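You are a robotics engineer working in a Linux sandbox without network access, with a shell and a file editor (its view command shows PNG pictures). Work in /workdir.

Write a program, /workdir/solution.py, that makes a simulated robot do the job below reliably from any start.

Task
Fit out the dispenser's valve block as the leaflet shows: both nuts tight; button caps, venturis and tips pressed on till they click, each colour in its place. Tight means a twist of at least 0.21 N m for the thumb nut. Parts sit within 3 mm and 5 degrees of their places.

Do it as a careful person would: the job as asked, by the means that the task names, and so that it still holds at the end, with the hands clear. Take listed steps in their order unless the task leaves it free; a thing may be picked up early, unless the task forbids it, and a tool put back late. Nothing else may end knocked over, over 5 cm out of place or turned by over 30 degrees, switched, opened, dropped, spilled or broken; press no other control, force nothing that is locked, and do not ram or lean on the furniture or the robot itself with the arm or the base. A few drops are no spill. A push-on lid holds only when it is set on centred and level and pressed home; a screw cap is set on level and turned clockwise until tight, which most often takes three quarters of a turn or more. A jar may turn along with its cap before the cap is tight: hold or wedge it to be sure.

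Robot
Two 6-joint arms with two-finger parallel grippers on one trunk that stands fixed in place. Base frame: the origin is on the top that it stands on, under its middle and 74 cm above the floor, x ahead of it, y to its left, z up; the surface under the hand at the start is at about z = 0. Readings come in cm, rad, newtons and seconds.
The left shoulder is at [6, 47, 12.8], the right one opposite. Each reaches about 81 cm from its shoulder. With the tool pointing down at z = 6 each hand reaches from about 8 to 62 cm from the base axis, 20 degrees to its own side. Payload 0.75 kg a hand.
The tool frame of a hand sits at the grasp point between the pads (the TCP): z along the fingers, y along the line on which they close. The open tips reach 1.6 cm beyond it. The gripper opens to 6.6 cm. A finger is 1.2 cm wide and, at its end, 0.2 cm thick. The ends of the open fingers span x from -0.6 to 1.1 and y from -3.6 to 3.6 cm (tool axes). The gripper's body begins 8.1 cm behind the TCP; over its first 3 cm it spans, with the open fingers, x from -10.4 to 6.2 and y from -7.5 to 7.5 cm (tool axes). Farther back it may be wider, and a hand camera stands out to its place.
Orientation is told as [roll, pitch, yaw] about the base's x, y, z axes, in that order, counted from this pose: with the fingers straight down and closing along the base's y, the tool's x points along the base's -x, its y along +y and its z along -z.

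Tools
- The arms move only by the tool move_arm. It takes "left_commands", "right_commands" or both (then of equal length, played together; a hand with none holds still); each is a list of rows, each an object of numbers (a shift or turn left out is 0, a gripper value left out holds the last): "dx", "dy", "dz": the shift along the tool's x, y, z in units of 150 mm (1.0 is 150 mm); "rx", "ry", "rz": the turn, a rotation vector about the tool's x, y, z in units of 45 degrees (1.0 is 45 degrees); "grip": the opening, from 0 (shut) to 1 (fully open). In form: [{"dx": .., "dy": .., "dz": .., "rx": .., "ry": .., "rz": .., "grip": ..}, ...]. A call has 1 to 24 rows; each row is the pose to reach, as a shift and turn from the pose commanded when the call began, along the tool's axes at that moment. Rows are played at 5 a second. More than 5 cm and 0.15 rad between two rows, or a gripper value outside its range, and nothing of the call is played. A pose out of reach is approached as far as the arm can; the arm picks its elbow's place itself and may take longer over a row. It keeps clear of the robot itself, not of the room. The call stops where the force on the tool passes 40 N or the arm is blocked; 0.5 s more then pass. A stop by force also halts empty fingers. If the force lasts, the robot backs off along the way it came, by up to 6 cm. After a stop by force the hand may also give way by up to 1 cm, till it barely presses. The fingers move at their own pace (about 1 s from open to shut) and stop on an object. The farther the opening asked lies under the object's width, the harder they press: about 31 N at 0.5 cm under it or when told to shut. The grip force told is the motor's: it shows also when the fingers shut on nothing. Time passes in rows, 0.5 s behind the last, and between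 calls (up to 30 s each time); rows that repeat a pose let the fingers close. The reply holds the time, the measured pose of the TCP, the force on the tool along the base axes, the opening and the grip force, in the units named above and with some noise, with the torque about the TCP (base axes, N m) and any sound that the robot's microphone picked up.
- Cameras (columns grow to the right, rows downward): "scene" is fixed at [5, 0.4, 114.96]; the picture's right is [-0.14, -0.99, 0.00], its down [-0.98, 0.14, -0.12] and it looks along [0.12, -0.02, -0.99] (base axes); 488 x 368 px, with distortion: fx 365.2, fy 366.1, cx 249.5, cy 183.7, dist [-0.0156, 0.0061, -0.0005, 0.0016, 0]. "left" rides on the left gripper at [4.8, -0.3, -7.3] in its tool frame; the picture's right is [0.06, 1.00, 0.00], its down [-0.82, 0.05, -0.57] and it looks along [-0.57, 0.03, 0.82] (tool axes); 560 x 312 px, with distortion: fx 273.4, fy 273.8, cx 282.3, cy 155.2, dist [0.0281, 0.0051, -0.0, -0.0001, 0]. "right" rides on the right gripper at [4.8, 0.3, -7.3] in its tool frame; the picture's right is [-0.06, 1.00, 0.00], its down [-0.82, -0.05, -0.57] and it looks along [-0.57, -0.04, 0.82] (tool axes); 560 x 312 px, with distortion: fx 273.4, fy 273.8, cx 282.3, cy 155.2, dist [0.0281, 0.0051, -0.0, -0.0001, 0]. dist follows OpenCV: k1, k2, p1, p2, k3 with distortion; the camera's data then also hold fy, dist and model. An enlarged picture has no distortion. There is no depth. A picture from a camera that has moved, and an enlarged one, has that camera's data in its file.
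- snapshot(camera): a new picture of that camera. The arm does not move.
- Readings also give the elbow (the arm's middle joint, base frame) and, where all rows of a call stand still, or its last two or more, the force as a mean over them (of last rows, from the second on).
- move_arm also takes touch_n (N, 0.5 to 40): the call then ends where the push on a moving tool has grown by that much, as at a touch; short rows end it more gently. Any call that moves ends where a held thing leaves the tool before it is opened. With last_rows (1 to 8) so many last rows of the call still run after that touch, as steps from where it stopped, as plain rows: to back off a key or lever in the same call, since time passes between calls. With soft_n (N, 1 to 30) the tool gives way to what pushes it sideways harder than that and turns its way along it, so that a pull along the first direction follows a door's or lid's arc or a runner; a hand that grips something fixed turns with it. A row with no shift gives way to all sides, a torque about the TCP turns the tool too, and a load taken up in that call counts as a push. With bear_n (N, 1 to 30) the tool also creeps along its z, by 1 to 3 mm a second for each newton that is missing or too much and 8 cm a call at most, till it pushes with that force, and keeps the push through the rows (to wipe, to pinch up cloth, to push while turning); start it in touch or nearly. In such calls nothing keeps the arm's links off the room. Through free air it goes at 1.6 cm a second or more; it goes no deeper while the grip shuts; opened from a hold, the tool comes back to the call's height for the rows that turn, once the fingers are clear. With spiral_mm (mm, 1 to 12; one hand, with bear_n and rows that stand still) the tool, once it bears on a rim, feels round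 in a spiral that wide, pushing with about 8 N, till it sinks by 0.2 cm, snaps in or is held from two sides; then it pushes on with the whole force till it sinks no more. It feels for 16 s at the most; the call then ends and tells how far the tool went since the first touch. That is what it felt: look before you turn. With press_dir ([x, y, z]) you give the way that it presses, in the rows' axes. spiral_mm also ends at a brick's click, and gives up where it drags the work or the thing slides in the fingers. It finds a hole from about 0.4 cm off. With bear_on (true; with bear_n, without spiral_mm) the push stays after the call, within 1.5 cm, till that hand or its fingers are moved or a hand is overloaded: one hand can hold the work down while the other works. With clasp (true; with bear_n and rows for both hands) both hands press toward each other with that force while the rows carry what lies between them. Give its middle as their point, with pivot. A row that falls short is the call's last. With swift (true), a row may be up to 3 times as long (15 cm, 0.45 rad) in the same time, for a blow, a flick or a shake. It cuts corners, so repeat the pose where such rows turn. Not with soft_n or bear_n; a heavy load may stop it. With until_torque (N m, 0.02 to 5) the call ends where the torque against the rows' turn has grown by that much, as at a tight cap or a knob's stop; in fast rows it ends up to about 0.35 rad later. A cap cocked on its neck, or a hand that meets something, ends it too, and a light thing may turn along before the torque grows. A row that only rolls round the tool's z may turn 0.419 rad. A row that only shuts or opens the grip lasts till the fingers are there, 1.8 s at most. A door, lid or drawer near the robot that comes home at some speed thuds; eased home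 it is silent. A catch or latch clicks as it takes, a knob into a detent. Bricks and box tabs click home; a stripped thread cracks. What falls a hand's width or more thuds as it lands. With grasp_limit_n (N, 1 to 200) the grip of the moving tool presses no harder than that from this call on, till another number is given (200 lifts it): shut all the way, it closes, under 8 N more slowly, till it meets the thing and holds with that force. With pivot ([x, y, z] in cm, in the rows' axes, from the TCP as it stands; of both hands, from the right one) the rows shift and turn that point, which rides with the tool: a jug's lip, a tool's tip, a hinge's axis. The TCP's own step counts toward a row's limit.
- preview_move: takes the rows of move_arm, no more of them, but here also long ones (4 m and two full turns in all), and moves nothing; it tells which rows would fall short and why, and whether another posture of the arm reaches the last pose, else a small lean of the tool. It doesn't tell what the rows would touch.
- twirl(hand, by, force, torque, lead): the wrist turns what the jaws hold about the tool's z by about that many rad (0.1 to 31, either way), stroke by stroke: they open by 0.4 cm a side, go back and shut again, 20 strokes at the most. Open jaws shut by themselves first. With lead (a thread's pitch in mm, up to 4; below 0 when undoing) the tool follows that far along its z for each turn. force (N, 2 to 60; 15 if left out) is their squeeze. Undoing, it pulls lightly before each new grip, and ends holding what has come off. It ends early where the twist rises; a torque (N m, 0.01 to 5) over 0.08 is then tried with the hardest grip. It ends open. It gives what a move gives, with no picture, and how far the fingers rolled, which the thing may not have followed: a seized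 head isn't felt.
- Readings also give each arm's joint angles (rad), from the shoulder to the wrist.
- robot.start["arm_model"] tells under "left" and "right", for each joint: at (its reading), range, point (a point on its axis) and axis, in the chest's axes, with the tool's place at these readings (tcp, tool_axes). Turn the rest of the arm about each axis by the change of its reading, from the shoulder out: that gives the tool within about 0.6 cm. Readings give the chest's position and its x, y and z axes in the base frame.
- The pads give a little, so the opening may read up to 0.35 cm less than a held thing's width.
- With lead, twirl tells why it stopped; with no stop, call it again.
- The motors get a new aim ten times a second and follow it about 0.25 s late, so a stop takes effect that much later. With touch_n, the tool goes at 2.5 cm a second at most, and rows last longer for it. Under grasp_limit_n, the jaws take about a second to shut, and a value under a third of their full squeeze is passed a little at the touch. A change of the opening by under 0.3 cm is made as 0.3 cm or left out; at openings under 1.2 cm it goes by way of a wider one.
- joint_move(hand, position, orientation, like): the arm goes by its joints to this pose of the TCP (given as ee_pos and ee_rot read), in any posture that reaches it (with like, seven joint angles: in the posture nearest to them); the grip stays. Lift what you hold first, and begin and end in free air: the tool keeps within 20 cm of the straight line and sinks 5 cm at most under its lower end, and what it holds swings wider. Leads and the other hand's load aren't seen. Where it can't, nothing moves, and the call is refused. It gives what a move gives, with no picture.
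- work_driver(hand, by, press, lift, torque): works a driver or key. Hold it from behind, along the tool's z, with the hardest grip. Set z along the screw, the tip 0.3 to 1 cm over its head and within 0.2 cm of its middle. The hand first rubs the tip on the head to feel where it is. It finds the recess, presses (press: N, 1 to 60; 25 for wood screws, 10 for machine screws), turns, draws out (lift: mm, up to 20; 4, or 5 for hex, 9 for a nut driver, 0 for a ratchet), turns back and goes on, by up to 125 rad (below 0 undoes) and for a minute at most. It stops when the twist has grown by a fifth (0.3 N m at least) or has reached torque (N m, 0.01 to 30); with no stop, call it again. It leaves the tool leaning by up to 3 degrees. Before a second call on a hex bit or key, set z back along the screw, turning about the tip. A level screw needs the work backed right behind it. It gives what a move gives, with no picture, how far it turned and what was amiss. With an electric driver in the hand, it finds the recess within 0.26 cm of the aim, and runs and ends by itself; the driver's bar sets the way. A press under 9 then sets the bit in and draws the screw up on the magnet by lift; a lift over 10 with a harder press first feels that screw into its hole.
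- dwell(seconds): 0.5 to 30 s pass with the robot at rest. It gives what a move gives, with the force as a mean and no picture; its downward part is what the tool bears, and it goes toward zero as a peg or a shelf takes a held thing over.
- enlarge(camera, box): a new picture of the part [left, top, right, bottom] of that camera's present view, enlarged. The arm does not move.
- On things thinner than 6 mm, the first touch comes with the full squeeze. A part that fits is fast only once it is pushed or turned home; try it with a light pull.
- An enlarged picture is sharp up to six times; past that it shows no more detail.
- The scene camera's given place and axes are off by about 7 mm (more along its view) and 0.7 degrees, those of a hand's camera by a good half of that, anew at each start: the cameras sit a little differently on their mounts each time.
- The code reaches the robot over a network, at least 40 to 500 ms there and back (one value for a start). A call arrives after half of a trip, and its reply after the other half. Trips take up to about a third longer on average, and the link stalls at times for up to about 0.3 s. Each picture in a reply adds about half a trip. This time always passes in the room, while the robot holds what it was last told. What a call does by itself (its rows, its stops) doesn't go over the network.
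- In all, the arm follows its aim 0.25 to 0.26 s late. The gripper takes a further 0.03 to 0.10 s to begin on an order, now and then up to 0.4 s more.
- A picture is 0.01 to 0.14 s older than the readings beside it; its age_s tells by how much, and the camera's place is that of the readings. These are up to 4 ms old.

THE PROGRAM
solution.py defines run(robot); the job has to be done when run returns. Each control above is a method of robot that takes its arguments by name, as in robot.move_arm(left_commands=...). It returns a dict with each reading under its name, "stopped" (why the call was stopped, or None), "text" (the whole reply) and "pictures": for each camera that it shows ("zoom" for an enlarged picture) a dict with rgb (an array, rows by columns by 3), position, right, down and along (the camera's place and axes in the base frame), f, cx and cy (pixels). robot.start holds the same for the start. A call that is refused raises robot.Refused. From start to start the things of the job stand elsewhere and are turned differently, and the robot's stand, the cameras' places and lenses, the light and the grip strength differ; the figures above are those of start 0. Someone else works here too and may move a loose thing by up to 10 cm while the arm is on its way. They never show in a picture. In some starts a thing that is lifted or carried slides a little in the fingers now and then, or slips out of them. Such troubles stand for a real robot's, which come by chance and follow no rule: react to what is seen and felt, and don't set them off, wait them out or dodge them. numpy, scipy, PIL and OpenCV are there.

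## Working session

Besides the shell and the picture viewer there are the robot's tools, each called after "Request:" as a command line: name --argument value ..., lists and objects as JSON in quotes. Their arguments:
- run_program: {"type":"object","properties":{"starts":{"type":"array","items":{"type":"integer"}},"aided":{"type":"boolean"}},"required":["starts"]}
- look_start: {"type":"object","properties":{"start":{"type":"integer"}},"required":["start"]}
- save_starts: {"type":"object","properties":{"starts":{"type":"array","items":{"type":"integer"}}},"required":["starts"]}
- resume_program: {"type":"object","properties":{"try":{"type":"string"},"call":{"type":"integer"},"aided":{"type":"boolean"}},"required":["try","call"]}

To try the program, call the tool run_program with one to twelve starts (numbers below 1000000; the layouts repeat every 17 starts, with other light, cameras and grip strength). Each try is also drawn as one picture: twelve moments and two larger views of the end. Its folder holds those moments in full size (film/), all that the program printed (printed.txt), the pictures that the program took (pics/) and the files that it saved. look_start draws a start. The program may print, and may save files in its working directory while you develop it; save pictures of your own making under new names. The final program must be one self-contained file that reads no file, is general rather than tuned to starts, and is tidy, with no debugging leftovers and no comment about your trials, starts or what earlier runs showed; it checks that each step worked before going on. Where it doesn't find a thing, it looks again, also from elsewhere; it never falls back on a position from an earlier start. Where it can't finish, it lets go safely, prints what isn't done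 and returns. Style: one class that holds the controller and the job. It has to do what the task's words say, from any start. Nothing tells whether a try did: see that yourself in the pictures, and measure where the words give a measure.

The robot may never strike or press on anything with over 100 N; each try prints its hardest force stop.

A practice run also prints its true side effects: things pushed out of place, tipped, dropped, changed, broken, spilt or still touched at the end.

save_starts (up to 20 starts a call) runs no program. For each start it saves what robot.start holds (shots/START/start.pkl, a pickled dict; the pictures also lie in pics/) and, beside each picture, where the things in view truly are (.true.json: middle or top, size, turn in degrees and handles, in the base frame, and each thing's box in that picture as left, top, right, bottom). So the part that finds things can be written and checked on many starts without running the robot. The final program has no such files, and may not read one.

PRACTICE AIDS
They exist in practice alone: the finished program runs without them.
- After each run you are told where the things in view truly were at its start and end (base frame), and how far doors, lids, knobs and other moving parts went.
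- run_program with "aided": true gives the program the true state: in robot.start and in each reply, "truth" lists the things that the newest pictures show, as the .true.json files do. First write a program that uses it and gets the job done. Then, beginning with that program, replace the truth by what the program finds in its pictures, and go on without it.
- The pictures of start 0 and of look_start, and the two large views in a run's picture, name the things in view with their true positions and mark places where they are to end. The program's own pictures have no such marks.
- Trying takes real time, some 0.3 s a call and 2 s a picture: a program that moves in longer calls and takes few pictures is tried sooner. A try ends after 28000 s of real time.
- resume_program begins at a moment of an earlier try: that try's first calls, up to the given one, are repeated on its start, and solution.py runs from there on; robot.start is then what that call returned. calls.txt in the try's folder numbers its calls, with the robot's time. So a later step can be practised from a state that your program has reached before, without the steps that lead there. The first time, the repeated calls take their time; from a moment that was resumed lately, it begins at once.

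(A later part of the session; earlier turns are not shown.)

```bash
cd /workdir && cat dev/parts/45_close.py dev/parts/50_plan.py
```

```text
    # ---------------------------------------------------------------- looking closely

    def occluders(self, without=None):
        """The shapes that may hide something, each with its pose."""
        parts = [part for part in self.those('seated') + self.those('loose') if part is not without]
        return ([(BLOCK, self.block)] + [(BOARD, frame) for frame in self.boards]
                + [(FORMS[part.kind], part.frame) for part in parts])

    def close_ups(self, hand, part, frame):
        """A whole picture and, of a small part, an enlarged one."""
        shots = [self.shoot(hand)]
        return shots if part.kind == 'plate' else shots + [self.zoom(hand, middle(part.kind, frame), 1.7)]

    def settle(self, shots, part, frame):
        """Refine the pose of a part that rests on something.  Far from the block, heights show a little
        off: `frame` is the pose as it shows, `rested` that pose at the height that was given."""
        form, others = FORMS[part.kind], self.occluders(part)
        start = self.slide(shots, form, frame, pose(), (0.84, 0.84), others)
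        found = self.fit(shots, form, start, (0.5, 0.5, 0.22, 0.01, 0.01, 0.2), pose(middle(part.kind, start)),
                         (5, 4, 3, 2, 1.5, 1.5), others)
        sunk = (middle(part.kind, frame) - middle(part.kind, found.frame))[2]
        found.rested, found.score = lifted(found.frame, sunk), found.score * (abs(sunk) < 0.65)
        return found

    @staticmethod
    def wrong_way_round(shot, frame):
        """Whether the end of a cap that faces the camera belies its pose: only one end has a bore."""
        eye = apply(inverse(frame), [shot.camera[:3, 3]])[0]
        end = LENGTH['cap'] * (eye[2] > 0)
        if abs(eye[2] - end) < 0.35 * norm(eye - (0, 0, end)):
            return False
        tones = [np.median(shot.tone[tuple(cell_of(project(shot, apply(frame, circle(r, end))))[::-1])].max(1))
                 for r in (0.22, 0.7)]
        return (tones[0] < 0.8 * tones[1]) == (end > 0)

    def guesses(self, shot, part):
        """Poses from which to look for a part: as it is thought to be, and as else it might rest."""
        frames, found = [part.frame], []
        if part.kind != 'plate' and not on_block(part):
            found = self.explain(shot, part, project(shot, [centre_of(part)])[0], int(0.8 * self.scale(shot)))
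        for merit, frame in sorted(found, key=lambda item: -item[0]):
            if merit > 0.7 * max(item[0] for item in found) and len(frames) < 4 and not any(
                    abs(frame[:3, 2] @ other[:3, 2]) > 0.9
                    and norm(middle(part.kind, frame) - middle(part.kind, other)) < 0.5 for other in frames):
                frames.append(frame)
        frames += [flipped(part.kind, frame, shot.camera[:3, 3]) for frame in frames]
        return [turned(part.kind, frame, angle) for frame in frames if likelihood(part.kind, frame)
                for angle in ((0, 0.15, -0.15) if lies(frame) else (0, 0.26, -0.26) if part.kind == 'nut' else (0,))]

    def identify(self, shots, part, least=0.68):
        """Refine the pose of a loose part, whichever way it rests; False if it doesn't show there."""
        def judge(guess):
            found = self.settle(shots, part, guess)
            sound = (found.count > 25 and likelihood(part.kind, guess)
                     and gaps(apply(found.rested, skin(part.kind)), boards).min() > -0.5)
            found.merit = found.score * self.marked(shots[0], part.kind, found.frame) if sound else 0
            return found

        boards, eye = [crate(frame, BOARD_BODY) for frame in self.boards], shots[0].camera[:3, 3]
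        best = max(map(judge, self.guesses(shots[0], part)), key=lambda found: found.merit)
        best, other = sorted((best, judge(flipped(part.kind, best.rested, eye))), key=lambda found: -found.merit)
        if not best.merit or best.score < least:
            return False
        part.frame = (other if part.kind == 'cap' and self.wrong_way_round(shots[-1], best.frame) else best).rested
        for double in self.rivals(part):
            double.state = 'gone' if double.colour == part.colour else 'loose'
        return True

    def rivals(self, part):
        """The other loose parts that are thought to lie where this one does."""
        return [other for other in self.those('loose')
                if other is not part and gaps(centre_of(part), bodies([other])) < 0.6 * RADIUS[part.kind]]

    def revise(self, shots):
        """Bring what is known of the small loose parts into line with new pictures."""
        for part in self.those('loose'):
            votes = [self.match(shot, part, part.frame, int(0.8 * self.scale(shot))) for shot in shots
                     if part.kind != 'plate' and not on_block(part) and self.shows(shot, [centre_of(part)])[0]]
            frame, part.agreement, _ = max((vote for vote in votes if vote[2] > 0.7), key=lambda vote: vote[1],
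                                           default=(part.frame, np.inf, 0))
            if part.agreement < 0.35:
                part.state = 'gone'
            elif norm((frame - part.frame)[:3, 3]) > 0.3:
                part.frame, part.examined = frame, False
        for new in self.gather(shots):
            rivals = self.rivals(new)
            if ((new.merit > 0.65 and not rivals or any(self.shows(shot, [centre_of(new)])[0] for shot in shots))
                    and all(getattr(part, 'agreement', np.inf) < new.merit - 0.05 for part in rivals)):
                for part in rivals:
                    part.state, new.doubts = 'gone', part.doubts
                self.parts.append(new)

    def viewpoint(self, part):
        """The hand and the vantage for a close look at a part.  Caps and nuts are seen at a slant, to
        tell which way up they are; a lying cap is seen from one end."""
        point, axis = centre_of(part), part.frame[:3, 2]
        if part.kind == 'plate':
            views = [(0.1, None, part.frame[:3, 0])]
        elif part.kind == 'cap' and lies(part.frame):
            views = [(0.8, np.arctan2(way[1], way[0])) for way in (axis, -axis)]
        else:
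            views = [(0.55 if part.kind in ('cap', 'nut') and not lies(part.frame) else 0.25,)]
        options, others = [], self.obstacles(part)
        for hand, farther in itertools.product(sorted(SIDE, key=lambda hand: norm(point - SHOULDER[hand])), (0, 4, 9)):
            if all(cost > 1 for cost, _, _ in options):
                distance = (27 if part.kind == 'plate' else 14) + farther
                found = [self.vantage(hand, point, distance, *view, past=others) for view in views]
                options += [(view.cost + 0.1 * farther, hand, view.tool) for view in found if view]
        return min(options, key=lambda option: option[0], default=(0, None, None))[1:]

    def examine(self, part):
        """Look at a loose part and its neighbours from near by, each time from elsewhere.  What doesn't
        show is doubted, and where the part has gone from its place the bench round it is searched."""
        point, (hand, tool) = centre_of(part), self.viewpoint(part)
        sure, part.doubts = self.known(part.kind, part.colour), part.doubts + 1
        if hand:
            self.make_way(hand)
            if not self.travel(hand, tool, True, OPEN):
                part.doubts -= 0.7
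                return
            self.tried[hand].append(tool)
            shots = self.close_ups(hand, part, part.frame)
            self.revise(shots[:1])
            if gaps(point, bodies(self.those('loose', part.kind))) > 0.3 and self.identify(shots, part, 0.8):
                part.state = 'loose'
            for near in self.those('loose'):
                away = norm((centre_of(near) - point)[:2])
                if near.state == 'gone':
                    continue
                if near.kind == part.kind and away < 1.5:
                    near.examined = self.identify(shots, near, 0.68 if part.doubts < 2 or on_block(near) else 0.6)
                    near.doubts, near.merit = (0, max(near.merit, 0.75)) if near.examined else (part.doubts, near.merit)
                elif near.kind != 'plate' and away < 9 and self.shows(shots[0], [centre_of(near)])[0]:
                    if not near.examined and not self.identify(shots[:1], near, 0.6) and near.merit < 0.7:
                        near.state = 'gone'
        for near in self.those('loose'):
            near.state = 'gone' if near.doubts > 1 + (near.merit > 0.7) else 'loose'
        if part.state == 'gone' and part.merit > 0.65:
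            self.look_for(part, point, sure)

    def known(self, kind, colour):
        """How many such parts are known for sure, of as many as the job needs."""
        return min(sum(part.state != 'gone' and part.merit > 0.65 and (part.kind, part.colour) == (kind, colour)
                       for part in self.parts), COLOURS[kind].count(colour))

    def strike_out(self, shot):
        """Set a picture right by the block, and leave only the edges that nothing known accounts for."""
        shot.camera = self.block @ inverse(self.block_here(shot)) @ shot.camera
        known, shapes = np.zeros(PICTURE[::-1], np.uint8), self.occluders()
        for form, frame in shapes:
            _, pixels, normals = self.edges(shot, form, frame, shapes, 3)
            column, row = cell_of(pixels + np.arange(-4, 5)[:, None, None] * normals[:, ::-1] * (1, -1))
            known[row, column] = 1
        shot.grain[cv2.dilate(known, disc(2)) > 0] = 0
        return shot

    def comb(self, shots, kind):
        """The likeliest poses in which these pictures show a part on the block, on the plate or in a seat."""
        fixed, shifts, tiles, found = self.scenery(), grid(2.4, 2.4, 0.12), grid(4.7, 14.1, 4.7) - (1.8, 0, 0), []
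        tops = [(tiles, stances(kind)), (tiles + (0, 0, 1.35), [(0, 0)])]
        if self.those('seated', 'plate'):
            tops += [(grid(0, 14.1, 4.7) + (STUDS[0][0], 0, STUD[1][1] + LENGTH['plate']), stances(kind))]
        for places, ways in tops:
            for place in apply(self.block, places):
                free = shifts[gaps(place + shifts + (0, 0, 0.75), fixed) > 0.5]
                frames = np.array([resting(kind, place, *way) for way in ways])
                gains = np.array([self.following(shots, FORMS[kind], frame, free) for frame in frames])
                found += [(gains[k].max(), pose(free[gains[k].argmax()]) @ frames[k])
                          for k in (np.argsort(-gains.max(1))[:3] if len(free) else ())]
        frames = [frame for _, frame in sorted(found, key=lambda item: -item[0])[:30]]
        frames += [lifted(self.seat(kind, place), rise) for place in self.open_places(kind) for rise in (0, 0.7)]
        return [self.settle(shots, new_part(kind, None), frame) for frame in frames]

    def comb_for_plate(self, shots):
        """The poses in which these pictures may show the plate, level or not, on or beside the block."""
        spread, others, fits = (2, 2, 2, 0.03, 0.4, 0.1), self.occluders(), []
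        for shot in shots:
            frames = self.search([shot], PLATE, self.block, BLOCK_HEIGHT, 13, np.arange(-0.24, 0.25, 0.04),
                                 (-3, 0, 2, 4.5))
            for frame in (frame @ spin(2, turn) for frame in frames[:2] for turn in (0, np.pi)):
                frame = self.fit([shot], PLATE, frame, spread, frame, (7, 5, 3.5, 2.5, 2), others).frame
                fits.append(self.fit(shots, PLATE, frame, spread, frame, (12, 8, 5, 3.5, 2.5, 2), others))
        return [found for found in fits if self.following(shots, PLATE, found.frame, np.zeros((1, 3)), others) > 0.3]

    def colour_of(self, shots, part):
        """Which of its kind's colours these pictures show where a part lies."""
        votes = dict.fromkeys(COLOURS[part.kind], 0)
        for shot in shots if len(votes) > 1 else ():
            masks = self.colour_masks(shot, self.against_ground(shot))
            column, row = cell_of(project(shot, centre_of(part) + circle(0.3, 0)))
            votes = {colour: count + masks[colour][row, column].sum() for colour, count in votes.items()}
        return max(votes, key=votes.get)

    def search_block(self, kind):
        """Look over the block from several sides for a part that has fallen onto it."""
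        shots = []
        for hand, side in SIDE.items():
            self.make_way(hand)
            for slant, bearing in ((0.45, 0), (0.45, np.pi), (0.4, -1.57), (0.05, 0)):
                point = apply(self.block, [(-2, 7 * side, 1)])[0]
                view = self.vantage(hand, point, 21, slant, bearing * side, self.block[:3, 1])
                if view and self.travel(hand, view.tool, True, OPEN):
                    shots.append(self.strike_out(self.shoot(hand)))
        best = max(self.comb_for_plate(shots) if kind == 'plate' else self.comb(shots, kind),
                   key=lambda found: (found.score - 0.55) * found.count, default=None)
        if best and best.score > 0.62 and best.count > 60:
            part = new_part(kind, None, best.frame, best.score - 0.08)
            part.colour = self.colour_of(shots, part)
            self.parts.append(part)

    def look_for(self, part, place, wanted):
        """Search for a part that has gone, till that many of its sort are known again: round the place
        where it was, on the block, and all over the bench."""
        for search in (lambda: self.survey(place=place, radius=15), lambda: self.search_block(part.kind), self.survey):
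            if self.known(part.kind, part.colour) < wanted:
                search()

    def look_in_hand(self, hand):
        """See how the held part sits between the fingers; the pictures, or None if it doesn't show.
        It is taken to sit much as before, unless it clearly fits better as having slid or turned."""
        part = self.held[hand]
        shots = self.close_ups(hand, part, self.tool(hand) @ part.in_hand)
        tool, eye, before = shots[0].tool, shots[0].camera[:3, 3], shots[0].tool @ part.in_hand
        pads = tool @ pose((PAD_X, 0, HOLDS[part.kind][1]))
        sight = pads @ spin(1, np.arctan2(*-apply(inverse(pads), [eye])[0, [0, 2]]))
        roll = 0.3 if part.kind == 'nut' else 0.02

        def attempt(turn, reach, depth, play):
            frame = sight @ spin(1, turn) @ inverse(sight) @ before
            frame = self.slide(shots, FORMS[part.kind], frame, sight, (reach, reach / 5))
            return self.fit(shots, FORMS[part.kind], frame, (0.3, 0.1, depth, 0.02, play, roll), sight,
                            (10, 7, 5, 3.5, 2.5, 2, 1.5))

        best = attempt(0, 0.35, 0.05, 0.02)
        bar = best.score + 0.05
        for turn in (0, 0.25, -0.25, 0.5, -0.5, 0.8, -0.8, 1.1, -1.1):
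            if best.score < 0.8:
                found = attempt(turn, 0.7, 0.3, 0.15)
                if found.score > bar + 0.25 * abs(turn) * (found.score < 0.8):
                    best, bar = found, found.score + 0.02
        if best.score < 0.5:
            return None
        across, _, depth = (middle(part.kind, best.frame) - middle(part.kind, before)) @ sight[:3, :3]
        slid = abs(depth) > 0.4 or abs(across) > 0.2 or part.kind == 'plate'
        ray = middle(part.kind, best.frame) - eye
        part.in_hand = inverse(tool) @ pose(-depth * ray / norm(ray) * (not slid)) @ best.frame
        return shots

    def block_here(self, shot):
        """The block's pose as this picture shows it."""
        part = self.held[shot.hand]
        others = self.occluders()[1:] + ([(FORMS[part.kind], shot.tool @ part.in_hand)] if part else [])
        found = self.fit([shot], BLOCK, self.block, (0.2, 0.2, 0.1, 0.004, 0.004, 0.004), pose(shot.tool[:3, 3]),
                         (6, 4, 3, 2, 1.5, 1), others)
        return found.frame if found.score > 0.45 else self.block

    # ---------------------------------------------------------------- planning

    def seat(self, kind, index):
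        """The pose of a part when it is in its place."""
        if kind == 'plate':
            return self.block @ pose((STUDS[0][0], 0, STUD[1][1]))
        if kind == 'nut':
            return self.block @ pose((*STUDS[index], STUD[1][1] + PLATE_BODY[1][2]))
        if kind == 'cap':
            return self.block @ pose((0, COLUMNS[index], STEM[3][1]))
        x, _, _, top = SOCKETS[kind]
        return self.block @ pose((x, COLUMNS[index], top - ENTRY[kind]))

    def in_seat(self, part):
        """Whether a part stands in or right over any seat of its kind."""
        return any(norm((part.frame - self.seat(part.kind, place))[:2, 3]) < 0.7 and on_block(part)
                   for place in range(len(COLOURS[part.kind])))

    def ease(self, hand, part, frames, holds, spans, solids, slack, berth=2.3):
        """For each pose of a part and each grip: the cost and the best tool pose, of all turns about
        the part's axis.  The fingers stand `slack` wider than the part."""
        turns = np.radians(np.arange(0, 1 if part.kind == 'plate' else 360, 15))
        tools = np.array(frames)[:, None, None] @ spin(2, turns) @ holds[:, None]
        lean, skew = np.arccos(np.clip(-tools[..., 2, 2], -1, 1)), np.abs(tools[..., 2, 1])
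        cost = np.where((lean < 0.93) & (skew < 0.4), lean ** 2 + 4 * skew ** 2, np.inf)
        able = np.isfinite(cost)
        cost[able] += sum(self.strain(hand, lifted(tools[able], rise), spans[0] + slack, berth)
                          for rise in (0, 1.5))
        cost += (np.abs(holds[:, 2, 1]) > 0.5)[:, None] + 0.3 * np.abs(np.sin(4 * turns)) * (part.kind == 'nut')
        for span in np.unique(spans):
            able = np.isfinite(cost) & (spans == span)[:, None]
            width = min(span + slack, OPEN)
            cost[able] += np.where(self.room(tools[able], width, solids, most=0.2) > 0.06, 0, np.inf)
            able &= np.isfinite(cost)
            cost[able] += 8 * (0.7 - self.room(lifted(tools[able], 0.6), width, solids, most=0.7)) ** 2
        turning = np.abs(backward(hand, tools[np.isfinite(cost)]) - self.joints(hand))
        cost[np.isfinite(cost)] += 0.05 * turning.max(1, initial=0)
        best = cost.argmin(2)[..., None]
        return np.take_along_axis(cost, best, 2)[..., 0], np.take_along_axis(tools, best[..., None, None], 2)[:, :, 0]

    @staticmethod
    def free_places(solids, towards, count=5):
        """Some places on the table with much room round them, on the way to a point."""
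        cells = np.array([(x, y, 0.6) for x in np.arange(12, 54, 2) for y in np.arange(-36, 37, 2)])
        merit = gaps(cells, solids, 7.0) - 0.04 * norm(cells - towards)
        places = []
        while len(places) < count and merit.max() > 1.5:
            places.append(cells[merit.argmax()] * (1, 1, 0))
            merit[norm(cells - places[-1]) < 22 / count ** 0.5] = 0
        return places

    def way_out(self, tools, width, solids, slants):
        """For each tool pose: the clearest straight way up, of these slants, and how much room it lacks."""
        ways = np.multiply.outer(np.sin(slants), np.cross(tools[:, :3, 1], (0, 0, 1)))
        ways[..., 2] = np.cos(slants)[:, None]
        shifts = [ways * HOVER / 2] + [ways * HOVER + (0, 0, rise) for rise in (0, 1.5, 3)]
        room = self.room(pose(shifts) @ tools, width, solids, most=0.6)
        lack = np.where(room.min(0) > 0.06, ((0.6 - room) ** 2).sum(0), np.inf) + 0.1 * np.abs(slants)[:, None]
        return ways[lack.argmin(0), np.arange(len(tools))], lack.min(0)

    def ways_to_take(self, hand, part, holds, spans, solids):
        """The best way to take a part in each grip.  In a tight place the fingers open less or reach less
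        deep; at the edge of the arm's reach they meet a lying part askew and turn it as they shut."""
        takes = [SimpleNamespace(cost=np.inf) for _ in holds]
        slants = np.array([0, 0.35, -0.35, 0.7, -0.7])[:1 if self.in_seat(part) else 5]
        shallow = pose((0, 0, max(HOLDS[part.kind][1] - 1.3, -0.3)))
        for extra, slack, back, turn in TAKES:
            if extra > min(take.cost for take in takes) + 0.6 or turn and (part.kind == 'nut' or not lies(part.frame)):
                break
            (costs,), (tools,) = self.ease(hand, part, [turned(part.kind, part.frame, turn)],
                                           holds @ shallow if back else holds, spans, solids, slack, -0.5)
            for span in np.unique(spans[np.isfinite(costs)]):
                able, opening = np.flatnonzero(np.isfinite(costs) & (spans == span)), min(span + slack, OPEN)
                for k, way, lack in zip(able, *self.way_out(tools[able], opening, solids, slants)):
                    take = SimpleNamespace(cost=costs[k] + 4 * lack + extra, tool=tools[k], opening=opening, way=way,
                                           turn=turn, span=span)
                    takes[k] = min(takes[k], take, key=lambda take: take.cost)
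        return takes

    def stops(self, part, solids, count):
        """Poses in which a part may be put down on its way, and the cost of each: more where it was before."""
        if part.kind == 'plate':
            return [self.rests if self.rests is not None else part.frame], np.full(1, DETOUR)
        ways = [(0, 0)] + [(LYING[part.kind], k * np.pi / 4) for k in range(8) if part.frame[2, 2] < 0.7]
        ways += [(np.pi, 0)] * bool(part.frame[2, 2] < -0.7)
        towards = np.mean([self.seat(part.kind, place) for place in self.open_places(part.kind, part.colour)], 0)
        frames = [resting(part.kind, place, *way) for place in self.free_places(solids, towards[:3, 3], count)
                  for way in ways]
        return frames, DETOUR + 2.0 * np.array([sum(norm((frame - old)[:3, 2:].T) @ (3, 1) < 2.5 for old in part.trail)
                                                for frame in frames])

    def plan(self, part, seating=True):
        """The next move of a part: to a seat, or to a place on the table from which that is easier."""
        holds, spans = grips(part.kind)
        solids, places = self.obstacles(part), self.open_places(part.kind, part.colour)
        if part.state == 'held':
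            holds, spans = np.concatenate([[inverse(part.in_hand)], holds]), np.r_[part.span, spans]
            start = {hand: [SimpleNamespace(cost=np.inf if k else 0) for k in range(len(holds))]
                     for hand in SIDE if self.held[hand] is part}
        else:
            start = {hand: self.ways_to_take(hand, part, holds, spans, solids) for hand in SIDE}
        slope = np.arccos(-holds[:, 2, 2].clip(-1, 1))
        fitting = np.where(slope < (0.08 if part.kind == 'nut' else 0.72), 0.5 * slope ** 2, np.inf)
        seats = [self.seat(part.kind, place) for place in places]
        ends = {hand: self.ease(hand, part, seats, holds, spans, solids, SLACKS[1]) for hand in SIDE}
        end = {hand: (ends[hand][0] + fitting).min(0) for hand in SIDE}

        def cheapest(hand, costs, frames, tools, places):
            costs = costs + [take.cost for take in start[hand]]
            row, k = np.unravel_index(costs.argmin(), costs.shape)
            return SimpleNamespace(hand=hand, cost=costs[row, k], take=start[hand][k], goal=frames[row],
                                   put=tools[row, k], place=places[row] if places else None)

        moves = [cheapest(hand, ends[hand][0] + fitting, seats, ends[hand][1], places) for hand in start if seating]
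        ideal = min(end[hand].min() for hand in SIDE)
        for count, enough in ((5, ideal + DETOUR + 0.7), (16, 10)):
            if any(move.cost < enough for move in moves) or (part.kind, part.state) == ('plate', 'loose'):
                break
            frames, detour = self.stops(part, solids, count)
            stops = {hand: self.ease(hand, part, frames, holds, spans, solids, SLACKS[0]) for hand in SIDE}
            onward = detour + (30 if part.state == 'held' or len(part.trail) < 6 else np.inf)
            for _ in range(3):
                after = {hand: np.minimum(end[hand], (stops[hand][0] + onward[:, None]).min(0)) for hand in SIDE}
                onward = np.minimum.reduce([onward] + [detour + (stops[hand][0] + after[hand]).min(1) for hand in SIDE])
            moves += [cheapest(hand, stops[hand][0] + onward[:, None], frames, stops[hand][1], None) for hand in start]
        return min((move for move in moves if np.isfinite(move.cost)), key=lambda move: move.cost, default=None)

    def open_places(self, kind, colour=None):
        return [place for place, wanted in enumerate(COLOURS[kind])
                if (kind, place) not in self.done and colour in (None, wanted)]

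    def within_reach(self, part, solids):
        """Whether either hand could take a part that lay among these obstacles."""
        return any(np.isfinite(take.cost) for hand in SIDE
                   for take in self.ways_to_take(hand, part, *grips(part.kind), solids))
```

```bash
cd /workdir && cat dev/parts/60_hands.py dev/parts/70_job.py dev/parts/90_tail.py
```

```text
    # ---------------------------------------------------------------- handling

    def holding(self, hand):
        """Whether the fingers still press, and stand as far apart as the held part is wide."""
        return (self.held[hand] is not None and self.reply[hand + '_gripper_force'] > 3
                and abs(self.width(hand) - self.held[hand].span + 0.12) < 0.4)

    def take(self, part, hand, take):
        """Pick a part up, unless it has gone from where it was seen."""
        tool, back, tips = take.tool, pose(HOVER * take.way), [(0, 0, 1)]
        planned = turned(part.kind, part.frame, take.turn)
        self.make_way(hand)
        if not self.travel(hand, back @ tool, True, take.opening):
            return
        part.examined = False
        self.tried[hand].append(tool)
        seen = self.settle(self.close_ups(hand, part, part.frame), part, part.frame)
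        if seen.count > 20 and (seen.score < 0.45 or norm(middle(part.kind, seen.rested) - centre_of(part)) > 0.7):
            return
        if seen.score > 0.65:
            tool, part.frame = seen.frame @ inverse(part.frame) @ tool, seen.rested
        tight = self.room(tool, take.opening, self.obstacles(part), most=1.0) < 0.4 and take.way[2] < 1
        self.nudge(hand, back @ tool, tips, 0.1 if tight else 0.5)
        if self.glide(hand, tool) and (self.tool(hand) - tool)[2, 3] < 0.5:
            self.nudge(hand, tool, tips, 0.1)
            if self.miss(hand, tool, tips) < 0.25:
                self.grip(hand, 0)
                part.state, part.span, self.held[hand] = 'held', take.span, part
                part.in_hand = inverse(self.tool(hand)) @ tool @ inverse(take.tool) @ planned
        if self.holding(hand):
            self.tried[hand].pop()
        else:
            part.state, self.held[hand] = 'loose', None
            self.grip(hand, take.opening)
        self.glide(hand, back @ tool, 0.6, False)

    def let_go(self, hand, opening, state):
        """Take the push off the held part, open the fingers and lift them clear."""
        part, self.held[hand] = self.held[hand], None
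        self.follow(hand, [self.joints(hand)], False)
        part.state, part.frame = state, self.tool(hand) @ part.in_hand
        self.grip(hand, opening)
        self.glide(hand, lifted(self.tool(hand), 4.0 if part.kind == 'venturi' else 3.0), 0.5)

    @staticmethod
    def aligned(part, tool, goal):
        """The tool pose next to this one that puts the held part on its goal."""
        if part.kind == 'plate':
            return goal @ inverse(part.in_hand)
        now = tool @ part.in_hand
        turn = Rotation.align_vectors([goal[:3, 2]], [now[:3, 2]])[0].as_rotvec()
        return pose(goal[:3, 3], turn) @ pose(-now[:3, 3]) @ tool

    def still_fits(self, part, move):
        """Whether the part lies in the fingers near enough to how the move was planned."""
        change = twist(inverse(move.put) @ self.aligned(part, move.put, move.goal))
        return norm(change[:3]) < 0.6 and norm(change[3:]) < (0.05 if part.kind == 'nut' else 0.1)

    def put_down(self, part, move):
        """Set the held part on the table, and look whether it stays so."""
        hand = move.hand
        if not self.travel(hand, lifted(move.put, 1.0), True):
            return
        if self.look_in_hand(hand) and not self.still_fits(part, move):
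            return
        tool = self.aligned(part, move.put, move.goal)
        if self.glide(hand, lifted(tool, -0.1), 0.1) and self.holding(hand):
            self.let_go(hand, part.span + SLACKS[0], 'loose')
            rested = tool @ part.in_hand if part.kind == 'nut' else move.goal
            part.frame = pose((centre_of(part) - middle(part.kind, rested)) * (1, 1, 0)) @ rested
            seen = self.settle(self.close_ups(hand, part, part.frame), part, part.frame)
            part.frame = seen.rested if seen.score > 0.7 else part.frame
            part.examined, part.setbacks = seen.score > 0.7 and not part.setbacks, 0
            part.trail.append(move.goal)

    def line_up(self, part, move, shift):
        """Bring the held part just over its seat; gives the tool pose that would seat it."""
        hand, above, tool = move.hand, ENTRY[part.kind] + 0.3, None
        for _ in range(3):
            shots = self.holding(hand) and self.look_in_hand(hand)
            if not shots or not self.still_fits(part, move):
                return None
            goal = pose(shift) @ self.block_here(shots[0]) @ inverse(self.block) @ move.goal
            tool = self.aligned(part, move.put, goal)
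            points = apply(part.in_hand, [(0, y, 0) for _, y in STUDS] if part.kind == 'plate' else [(0, 0, 0)])
            if self.miss(hand, lifted(tool, above), points) < 0.085:
                break
            self.glide(hand, lifted(tool, above))
            self.nudge(hand, lifted(tool, above), points, 0.07)
        return tool

    def height(self, hand, tool):
        """How far the held part is above where this tool pose would have it."""
        return ((self.tool(hand) - tool) @ self.held[hand].in_hand)[2, 3]

    def beyond(self, hand, tool, force):
        """How far past a tool pose the soft joints have to aim to press the held part down with a force."""
        point = (tool @ self.held[hand].in_hand)[:3, 3]
        return 1.4 * GIVE * torques(hand, backward(hand, tool), point, (0, 0, -force))

    def push(self, hand, tool, force):
        return self.play(hand, [self.at_rest(hand, backward(hand, tool)) + self.beyond(hand, tool, force)] * 3)

    def stir(self, hand, tool):
        """Move the held part round in a small spiral under a light push, so that it slips off a rim."""
        angles = np.arange(20) * np.pi / 4
        spiral = np.linspace(0.15, 0.4, 20)[:, None] * np.c_[np.cos(angles), np.sin(angles), 0 * angles]
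        path = backward(hand, pose(np.vstack([spiral, (0, 0, 0)])) @ tool)
        return self.follow(hand, path + self.beyond(hand, tool, 3))

    def enter(self, part, hand, tool):
        """Lower the held part into its seat and press it home; False if it doesn't go."""
        rest = THREAD if part.kind == 'nut' else 0.0
        tool, entry = lifted(tool, rest), ENTRY[part.kind] - rest
        for stirs_left in (2, 1, 0):
            moved = self.glide(hand, lifted(tool, max(entry - 0.9, -0.15)), 0.15)
            if self.clicked or moved and self.height(hand, tool) < entry - 0.33:
                break
            if not (moved and stirs_left and self.stir(hand, lifted(tool, entry - 0.35))):
                return self.clicked
        if not self.clicked and entry > 1.2 and not self.glide(hand, tool, 0.15):
            return self.clicked
        if part.kind not in SNAPPING:
            return any(self.push(hand, tool, force) and self.height(hand, tool) < 0.35 for force in (4, 7))
        for force in (6, 10, 14, 18, 22, 26):
            if self.clicked or not self.push(hand, tool, force):
                break
        return self.clicked

    def insert(self, part, move):
        """Fit the held part in its place; if it won't go in, it is lifted off again."""
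        hand, above, self.clicked = move.hand, ENTRY[part.kind] + 0.6, False
        if not self.travel(hand, lifted(move.put, above), True):
            return
        shift = 0.1 * circle(1, 0, 3)[part.setbacks % 3] * (part.setbacks > 1)
        tool = self.line_up(part, move, shift)
        if (tool is not None and self.enter(part, hand, tool) and (self.holding(hand) or self.clicked)
                and (part.kind != 'nut' or self.screw_down(hand, tool @ part.in_hand))):
            self.let_go(hand, part.span + SLACKS[part.kind != 'plate'], 'seated')
            self.confirm(part, move)
        else:
            part.setbacks += 1
            if tool is not None:
                self.glide(hand, lifted(self.tool(hand), above - self.height(hand, tool)), 0.3)

    def on_seat(self, hand, part, seat):
        """The pose in which a part shows on or over its seat."""
        shots = self.close_ups(hand, part, seat)
        seat = self.block_here(shots[0]) @ inverse(self.block) @ seat
        spread = (0.1, 0.1, 0.5, 0.03, 0.03, 0.3 if part.kind == 'nut' else 0.01)
        form, others = FORMS[part.kind], self.occluders(part)
        guesses = [self.slide(shots, form, lifted(seat, rise) @ spin(2, turn), seat, (0.21, 0.21), others)
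                   for rise in (0, 0.6, 1.2) for turn in ((0, 0.26, -0.26) if part.kind == 'nut' else (0,))]
        fits = [self.fit(shots, form, guess, spread, others=others) for guess in guesses]
        found = max(fits, key=lambda found: found.score)
        found.rise = apply(inverse(seat) @ found.frame, skin(part.kind) * (1, 1, 0))[:, 2].max()
        return found

    def confirm(self, part, move):
        """Look whether a part that was let go sits in its place.  A click or a tight thread tells more
        than a dim picture."""
        found = self.on_seat(move.hand, part, move.goal)
        shows = found.rise < 0.45 if found.score > (0.7 if part.kind == 'nut' else 0.5) else part.kind == 'nut'
        if self.clicked if part.kind in SNAPPING else shows:
            part.frame = move.goal
            self.done.add((part.kind, move.place))
        else:
            part.state, part.frame, part.examined = 'loose', found.frame, False

    def regrip(self, hand, seat, rise, off_axis):
        """Open the fingers, roll them back lobe by lobe as far as the wrist goes, and take the nut anew."""
        part, sense = self.held[hand], -SIDE[hand]
        self.grip(hand, part.span + SLACKS[0])
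        self.roll(hand, -LOBE * int((sense * self.joints(hand)[5] + 2.8) / LOBE), 15)
        part.in_hand = pose((off_axis, 0, sum(HOLDS['nut']) + 0.15), (0, np.pi, 0))
        tool = self.aligned(part, self.tool(hand), pose(seat[:3, 3] + (0, 0, rise)))
        self.nudge(hand, tool, [(0, 0, 1)], 0.08)
        self.grip(hand, 0)

    def screw_down(self, hand, seat):
        """Run the nut down its stud, stroke by stroke, and when it is snug tighten it with the middle of
        the pads, as hard as they hold.  False if it turns on and on."""
        rise, snug, torques_left = THREAD, False, [TIGHT, 0.85 * TIGHT, 0.75 * TIGHT]
        while rise > -0.4 and torques_left:
            self.regrip(hand, seat, max(rise, 0), PAD_X * snug)
            held, sink = self.holding(hand), PITCH * 0.75
            if held and snug and self.roll(hand, LOBE, 24, pivot=[PAD_X, 0, 0], until_torque=torques_left.pop(0)):
                return True
            snug = held and not snug and self.roll(hand, 6 * LOBE, 24, sink * (rise > 0), until_torque=SNUG)
            rise -= sink
        return not torques_left

    # ---------------------------------------------------------------- the job

    def carry(self, part, move):
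        """Bring the part that was just taken to its goal, planning anew when it slides or won't go in."""
        hand = move.hand
        for _ in range(8):
            if not self.holding(hand) or move is None:
                break
            (self.put_down if move.place is None else self.insert)(part, move)
            if self.holding(hand):
                move = self.plan(part, move.place is not None and part.setbacks < 4)
        if self.holding(hand):
            self.set_aside(hand)
        elif self.held[hand]:
            wanted = self.known(part.kind, part.colour)
            part.state, self.held[hand] = 'gone', None
            self.look_for(part, self.tool(hand)[:3, 3], wanted)

    def set_aside(self, hand):
        """Lower whatever the hand holds onto a free place, just as it lies in the fingers."""
        part, tool = self.held[hand], self.tool(hand)
        for place in self.free_places(self.obstacles(), tool[:3, 3]):
            points = apply(tool, np.vstack([self.carried(hand), hand_points(self.width(hand))[0]]))
            down = pose(np.r_[(place - tool[:3, 3])[:2], -points[:, 2].min()]) @ tool
            if np.isfinite(self.strain(hand, down)) and self.travel(hand, lifted(down, 2)):
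                self.glide(hand, down, 0.15)
                break
        self.let_go(hand, part.span + SLACKS[0], 'loose')

    def move_on(self, part, seating=True):
        """Look at a part closely or, if that is done, move it once; False if there is no way to."""
        if not part.examined:
            self.examine(part)
            return True
        move = self.plan(part, seating)
        if move:
            self.take(part, move.hand, move.take)
            self.carry(part, move)
        return move is not None

    def shift_away(self, part):
        """Move a part that is in the way, or will be hard to get at, to a free place."""
        place = centre_of(part)
        for _ in range(6):
            if part.state != 'loose' or norm(centre_of(part) - place) > 3 or not self.move_on(part, False):
                break
        return part.state != 'loose' or norm(centre_of(part) - place) > 3

    def make_room(self, part):
        """Move away a loose neighbour that keeps the fingers from a part."""
        others = [other for other in self.those('loose') if other is not part and other.kind != 'plate'
                  and gaps(centre_of(other), bodies([part]), 9.0) < 8 and self.open_places(other.kind, other.colour)]
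        return any(self.shift_away(other) for other in sorted(
            others, key=lambda other: norm(centre_of(other) - centre_of(part))))

    def clear_ahead(self, kind):
        """Move away the parts of later steps that the parts of this step would shut in."""
        fitted = bodies(new_part(kind, None, self.seat(kind, place)) for place in self.open_places(kind))
        for part in self.those('loose'):
            if (part.kind != kind and part.state == 'loose' and self.open_places(part.kind, part.colour)
                    and gaps(centre_of(part), fitted, 15.0) < 14):
                fixed = self.scenery() + [crate(frame, BOARD_BODY) for frame in self.boards]
                if self.within_reach(part, fixed) and not self.within_reach(part, fixed + fitted):
                    self.shift_away(part)

    def fit_out(self, kind):
        """Do one step of the leaflet; False if it couldn't be finished."""
        searches, stuck = [(32, 0.1), None, (24, 0.4), None, (19, 0.15)], []
        self.clear_ahead(kind)
        for _ in range(16 * len(COLOURS[kind]) + 12):
            if not self.open_places(kind):
                return True
            parts = [part for part in self.those('loose', kind) if self.open_places(kind, part.colour)
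                     and not any(part is other for other in stuck)]
            if parts:
                part = max(parts, key=lambda part: part.merit + part.examined)
                stuck += [] if self.move_on(part) else [part]
            elif any(self.make_room(part) for part in stuck if part.state == 'loose'):
                stuck = []
            elif searches:
                search, stuck = searches.pop(0), []
                self.survey(*search) if search else self.search_block(kind)
            else:
                break
        return not self.open_places(kind)

    def work(self):
        """Find the block, learn the arms, find the parts, and fit them in the leaflet's order."""
        if self.locate_block() and self.learn('right') and self.learn('left'):
            self.survey()
            all(self.fit_out(kind) for kind in COLOURS)
        for hand in SIDE:
            self.make_way(OTHER[hand])
        left = [f'{len(self.open_places(kind))} x {kind}' for kind in COLOURS if self.open_places(kind)]
        print('Not fitted: ' + ', '.join(left) if left else 'The valve block is fitted out.')


def run(robot):
    Fitter(robot).work()
```

```bash
cd /workdir && cat tmp/lg.sh; ls runs | tail -15; bash tmp/lg.sh 040_start68 670 730 'nudge|fit ' 220 | head -70
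```

```text
#!/bin/bash
awk -F'[][ ]' -v a=$2 -v b=$3 '$2>=a && $2<=b' /workdir/runs/$1/log.txt | sed 's/  */ /g' | grep -vE "${4:-XXXX}" | cut -c1-${5:-170}
039_start72
039_start73
039_start74
040_start46
040_start48
040_start68
040_start69
040_start71
040_start73
040_start74
040_start75
040_start76
040_start77
040_start78
040_start79
[675 1154] in hand [0.75, 0.75, 0.53, 0.52, 0.43, 0.4, 0.39, 0.38, 0.32, 0.46] [-0. 0. -0.] [-0.08 -0.09 0.02] w 2.16
[675 1154] block 0.75 278 [ 0.06 -0.07 0.1 ] [-0.18 -0.01 0.02]
[678 1159] push 6 [0.01 0.08 0.16] [2.8, -5.3, 10.2] 2.16
[679 1160] push 10 [0.02 0.07 0.16] [2.4, -5.0, 13.4] 2.16
[680 1161] push 14 [0.02 0.06 0.16] [-0.1, 1.9, 13.0] 2.16
[681 1162] TEXT move_arm None heard: snap
[681 1162] push 18 [0.03 0.07 0.04] [1.0, -0.5, 21.0] 2.16
[681 1162] enter True 0.04
[684 1167] let go [1.0, -0.5, 21.0] [28.08 -3.42 4.17] [-0.03 0.33 57. ]
[686 1167] block 0.78 337 [ 0.02 0.01 -0.01] [-0.21 -0.02 0.04]
[686 1167] on seat 0.74 239 0.24
[686 1167] EXAMINE venturi/black[36.3 14. 1.1]L-15:0.79
[690 1178] revise - [] + []
[690 1178] identify True venturi/black[36.2 13.7 1.1]L-21:0.79 [-0.03 0.2 0. ] [0.88, 0.6, 0.5]
[690 1178] identify False venturi/black[37.1 14.7 2.9]L-15:0.55 [0. 0. 0.] [0.51, 0.4, 0.3]
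[690 1178] identify False venturi/black[30.3 13.9 1.1]L90:0.68 [0. 0. 0.] [0.52, 0.4]
[690 1178] PLAN venturi/black[36.2 13.7 1.1]L-21:0.79 NONE 1.4s
[690 1178] EXAMINE venturi/black[37.1 14.7 2.9]L-15:0.55
[693 1184] revise - [] + []
[693 1184] identify True venturi/black[36.1 13.7 1.1]L-21:0.79 [-0.02 -0. 0. ] [0.92, 0.6, 0.5]
[693 1184] identify True venturi/black[36.1 13.7 1.1]L-21:0.55 [-0.74 -0.31 -1.8 ] [0.94, 0.7, 0.6]
[693 1184] PLAN venturi/black[36.1 13.7 1.1]L-21:0.75 left 6.8 45 open 3.0 way 20 turn 0 put 45 [16. 0. 0.] [0. 0. 1.] None 0.3s
[694 1191] TEXT move_arm None left hand out of reach, approached as far as the arm can: row 15 (row 15: joint 5 at its end (1 is at the shoulder); short by 0.6 cm and 0.105 rad)
[694 1191] NOTE travel failed left [37.6 13.17 3.92] [37.43 12.52 12.65]
[694 1191] take loose [] [0. 0. 0.] w 2.96 0.0 [-3.3, 2.6, -0.7]
[694 1191] PLAN venturi/black[36.1 13.7 1.1]L-21:0.75 left 6.8 45 open 3.0 way 20 turn 0 put 45 [16. 10. 0.] [0. 0. 1.] None 0.4s
[697 1198] TEXT move_arm None left hand out of reach, approached as far as the arm can: row 20 (row 20: joint 5 at its end (1 is at the shoulder); short by 0.2 cm and 0.052 rad)
[697 1198] NOTE travel failed left [37.16 13.34 4.39] [37.76 11.92 12.03]
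[697 1198] take loose [] [0. 0. 0.] w 2.96 0.1 [-0.4, 0.7, -0.5]
[697 1198] PLAN venturi/black[36.1 13.7 1.1]L-21:0.75 left 9.4 45 open 3.0 way 20 turn 0 put 45 [16. 0. 0.] [0. 0. 1.] None 0.3s
[700 1204] TEXT move_arm None left hand out of reach, approached as far as the arm can: row 11 (row 11: joint 5 at its end (1 is at the shoulder); short by 0.2 cm and 0.122 rad)
[700 1204] NOTE travel failed left [37.6 13.17 3.92] [37.41 12.06 12.79]
[700 1204] take loose [] [0. 0. 0.] w 2.96 0.2 [0.1, 0.4, 1.3]
[700 1204] PLAN venturi/black[36.1 13.7 1.1]L-21:0.75 left 9.5 45 open 3.0 way 20 turn 0 put 45 [16. 10. 0.] [0. 0. 1.] None 0.4s
[703 1210] TEXT move_arm None left hand out of reach, approached as far as the arm can: row 18 (row 18: joint 5 at its end (1 is at the shoulder); short by 0.2 cm and 0.105 rad)
[703 1210] NOTE travel failed left [37.16 13.34 4.39] [37.5 12.04 11.91]
[703 1210] take loose [] [0. 0. 0.] w 2.96 0.0 [1.0, -0.3, 2.6]
[703 1210] PLAN venturi/black[36.1 13.7 1.1]L-21:0.75 left 9.9 0 open 6.6 way 0 turn 0 put 15 [16. 7.2 1.13] [0. 1. 0.] None 0.4s
[712 1223] take held [0.92] [0.01 0. 0. ] w 5.5 24.1 [-1.0, 0.1, -1.2]
[716 1230] in hand [0.93] [-0.01 -0.02 -0.01] [0.22 0. 0.06] w 5.5
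[720 1236] let go [0.2, -1.3, 2.2] [16.17 7.12 1.2 ] [-0.24 57. -0.2 ]
[722 1236] put loose True [0.91] [ 0.2 -0.09 0. ]
[722 1236] PLAN venturi/black[16.2 9.9 1.1]L90:0.75 left 3.8 52 open 3.6 way 0 turn 0 put 38 [16. 0. 0.] [0. 0. 1.] None 0.3s
[730 1249] take held [0.88] [-0.01 0.04 0. ] w 2.15 23.9 [1.3, -1.0, -2.8]
```

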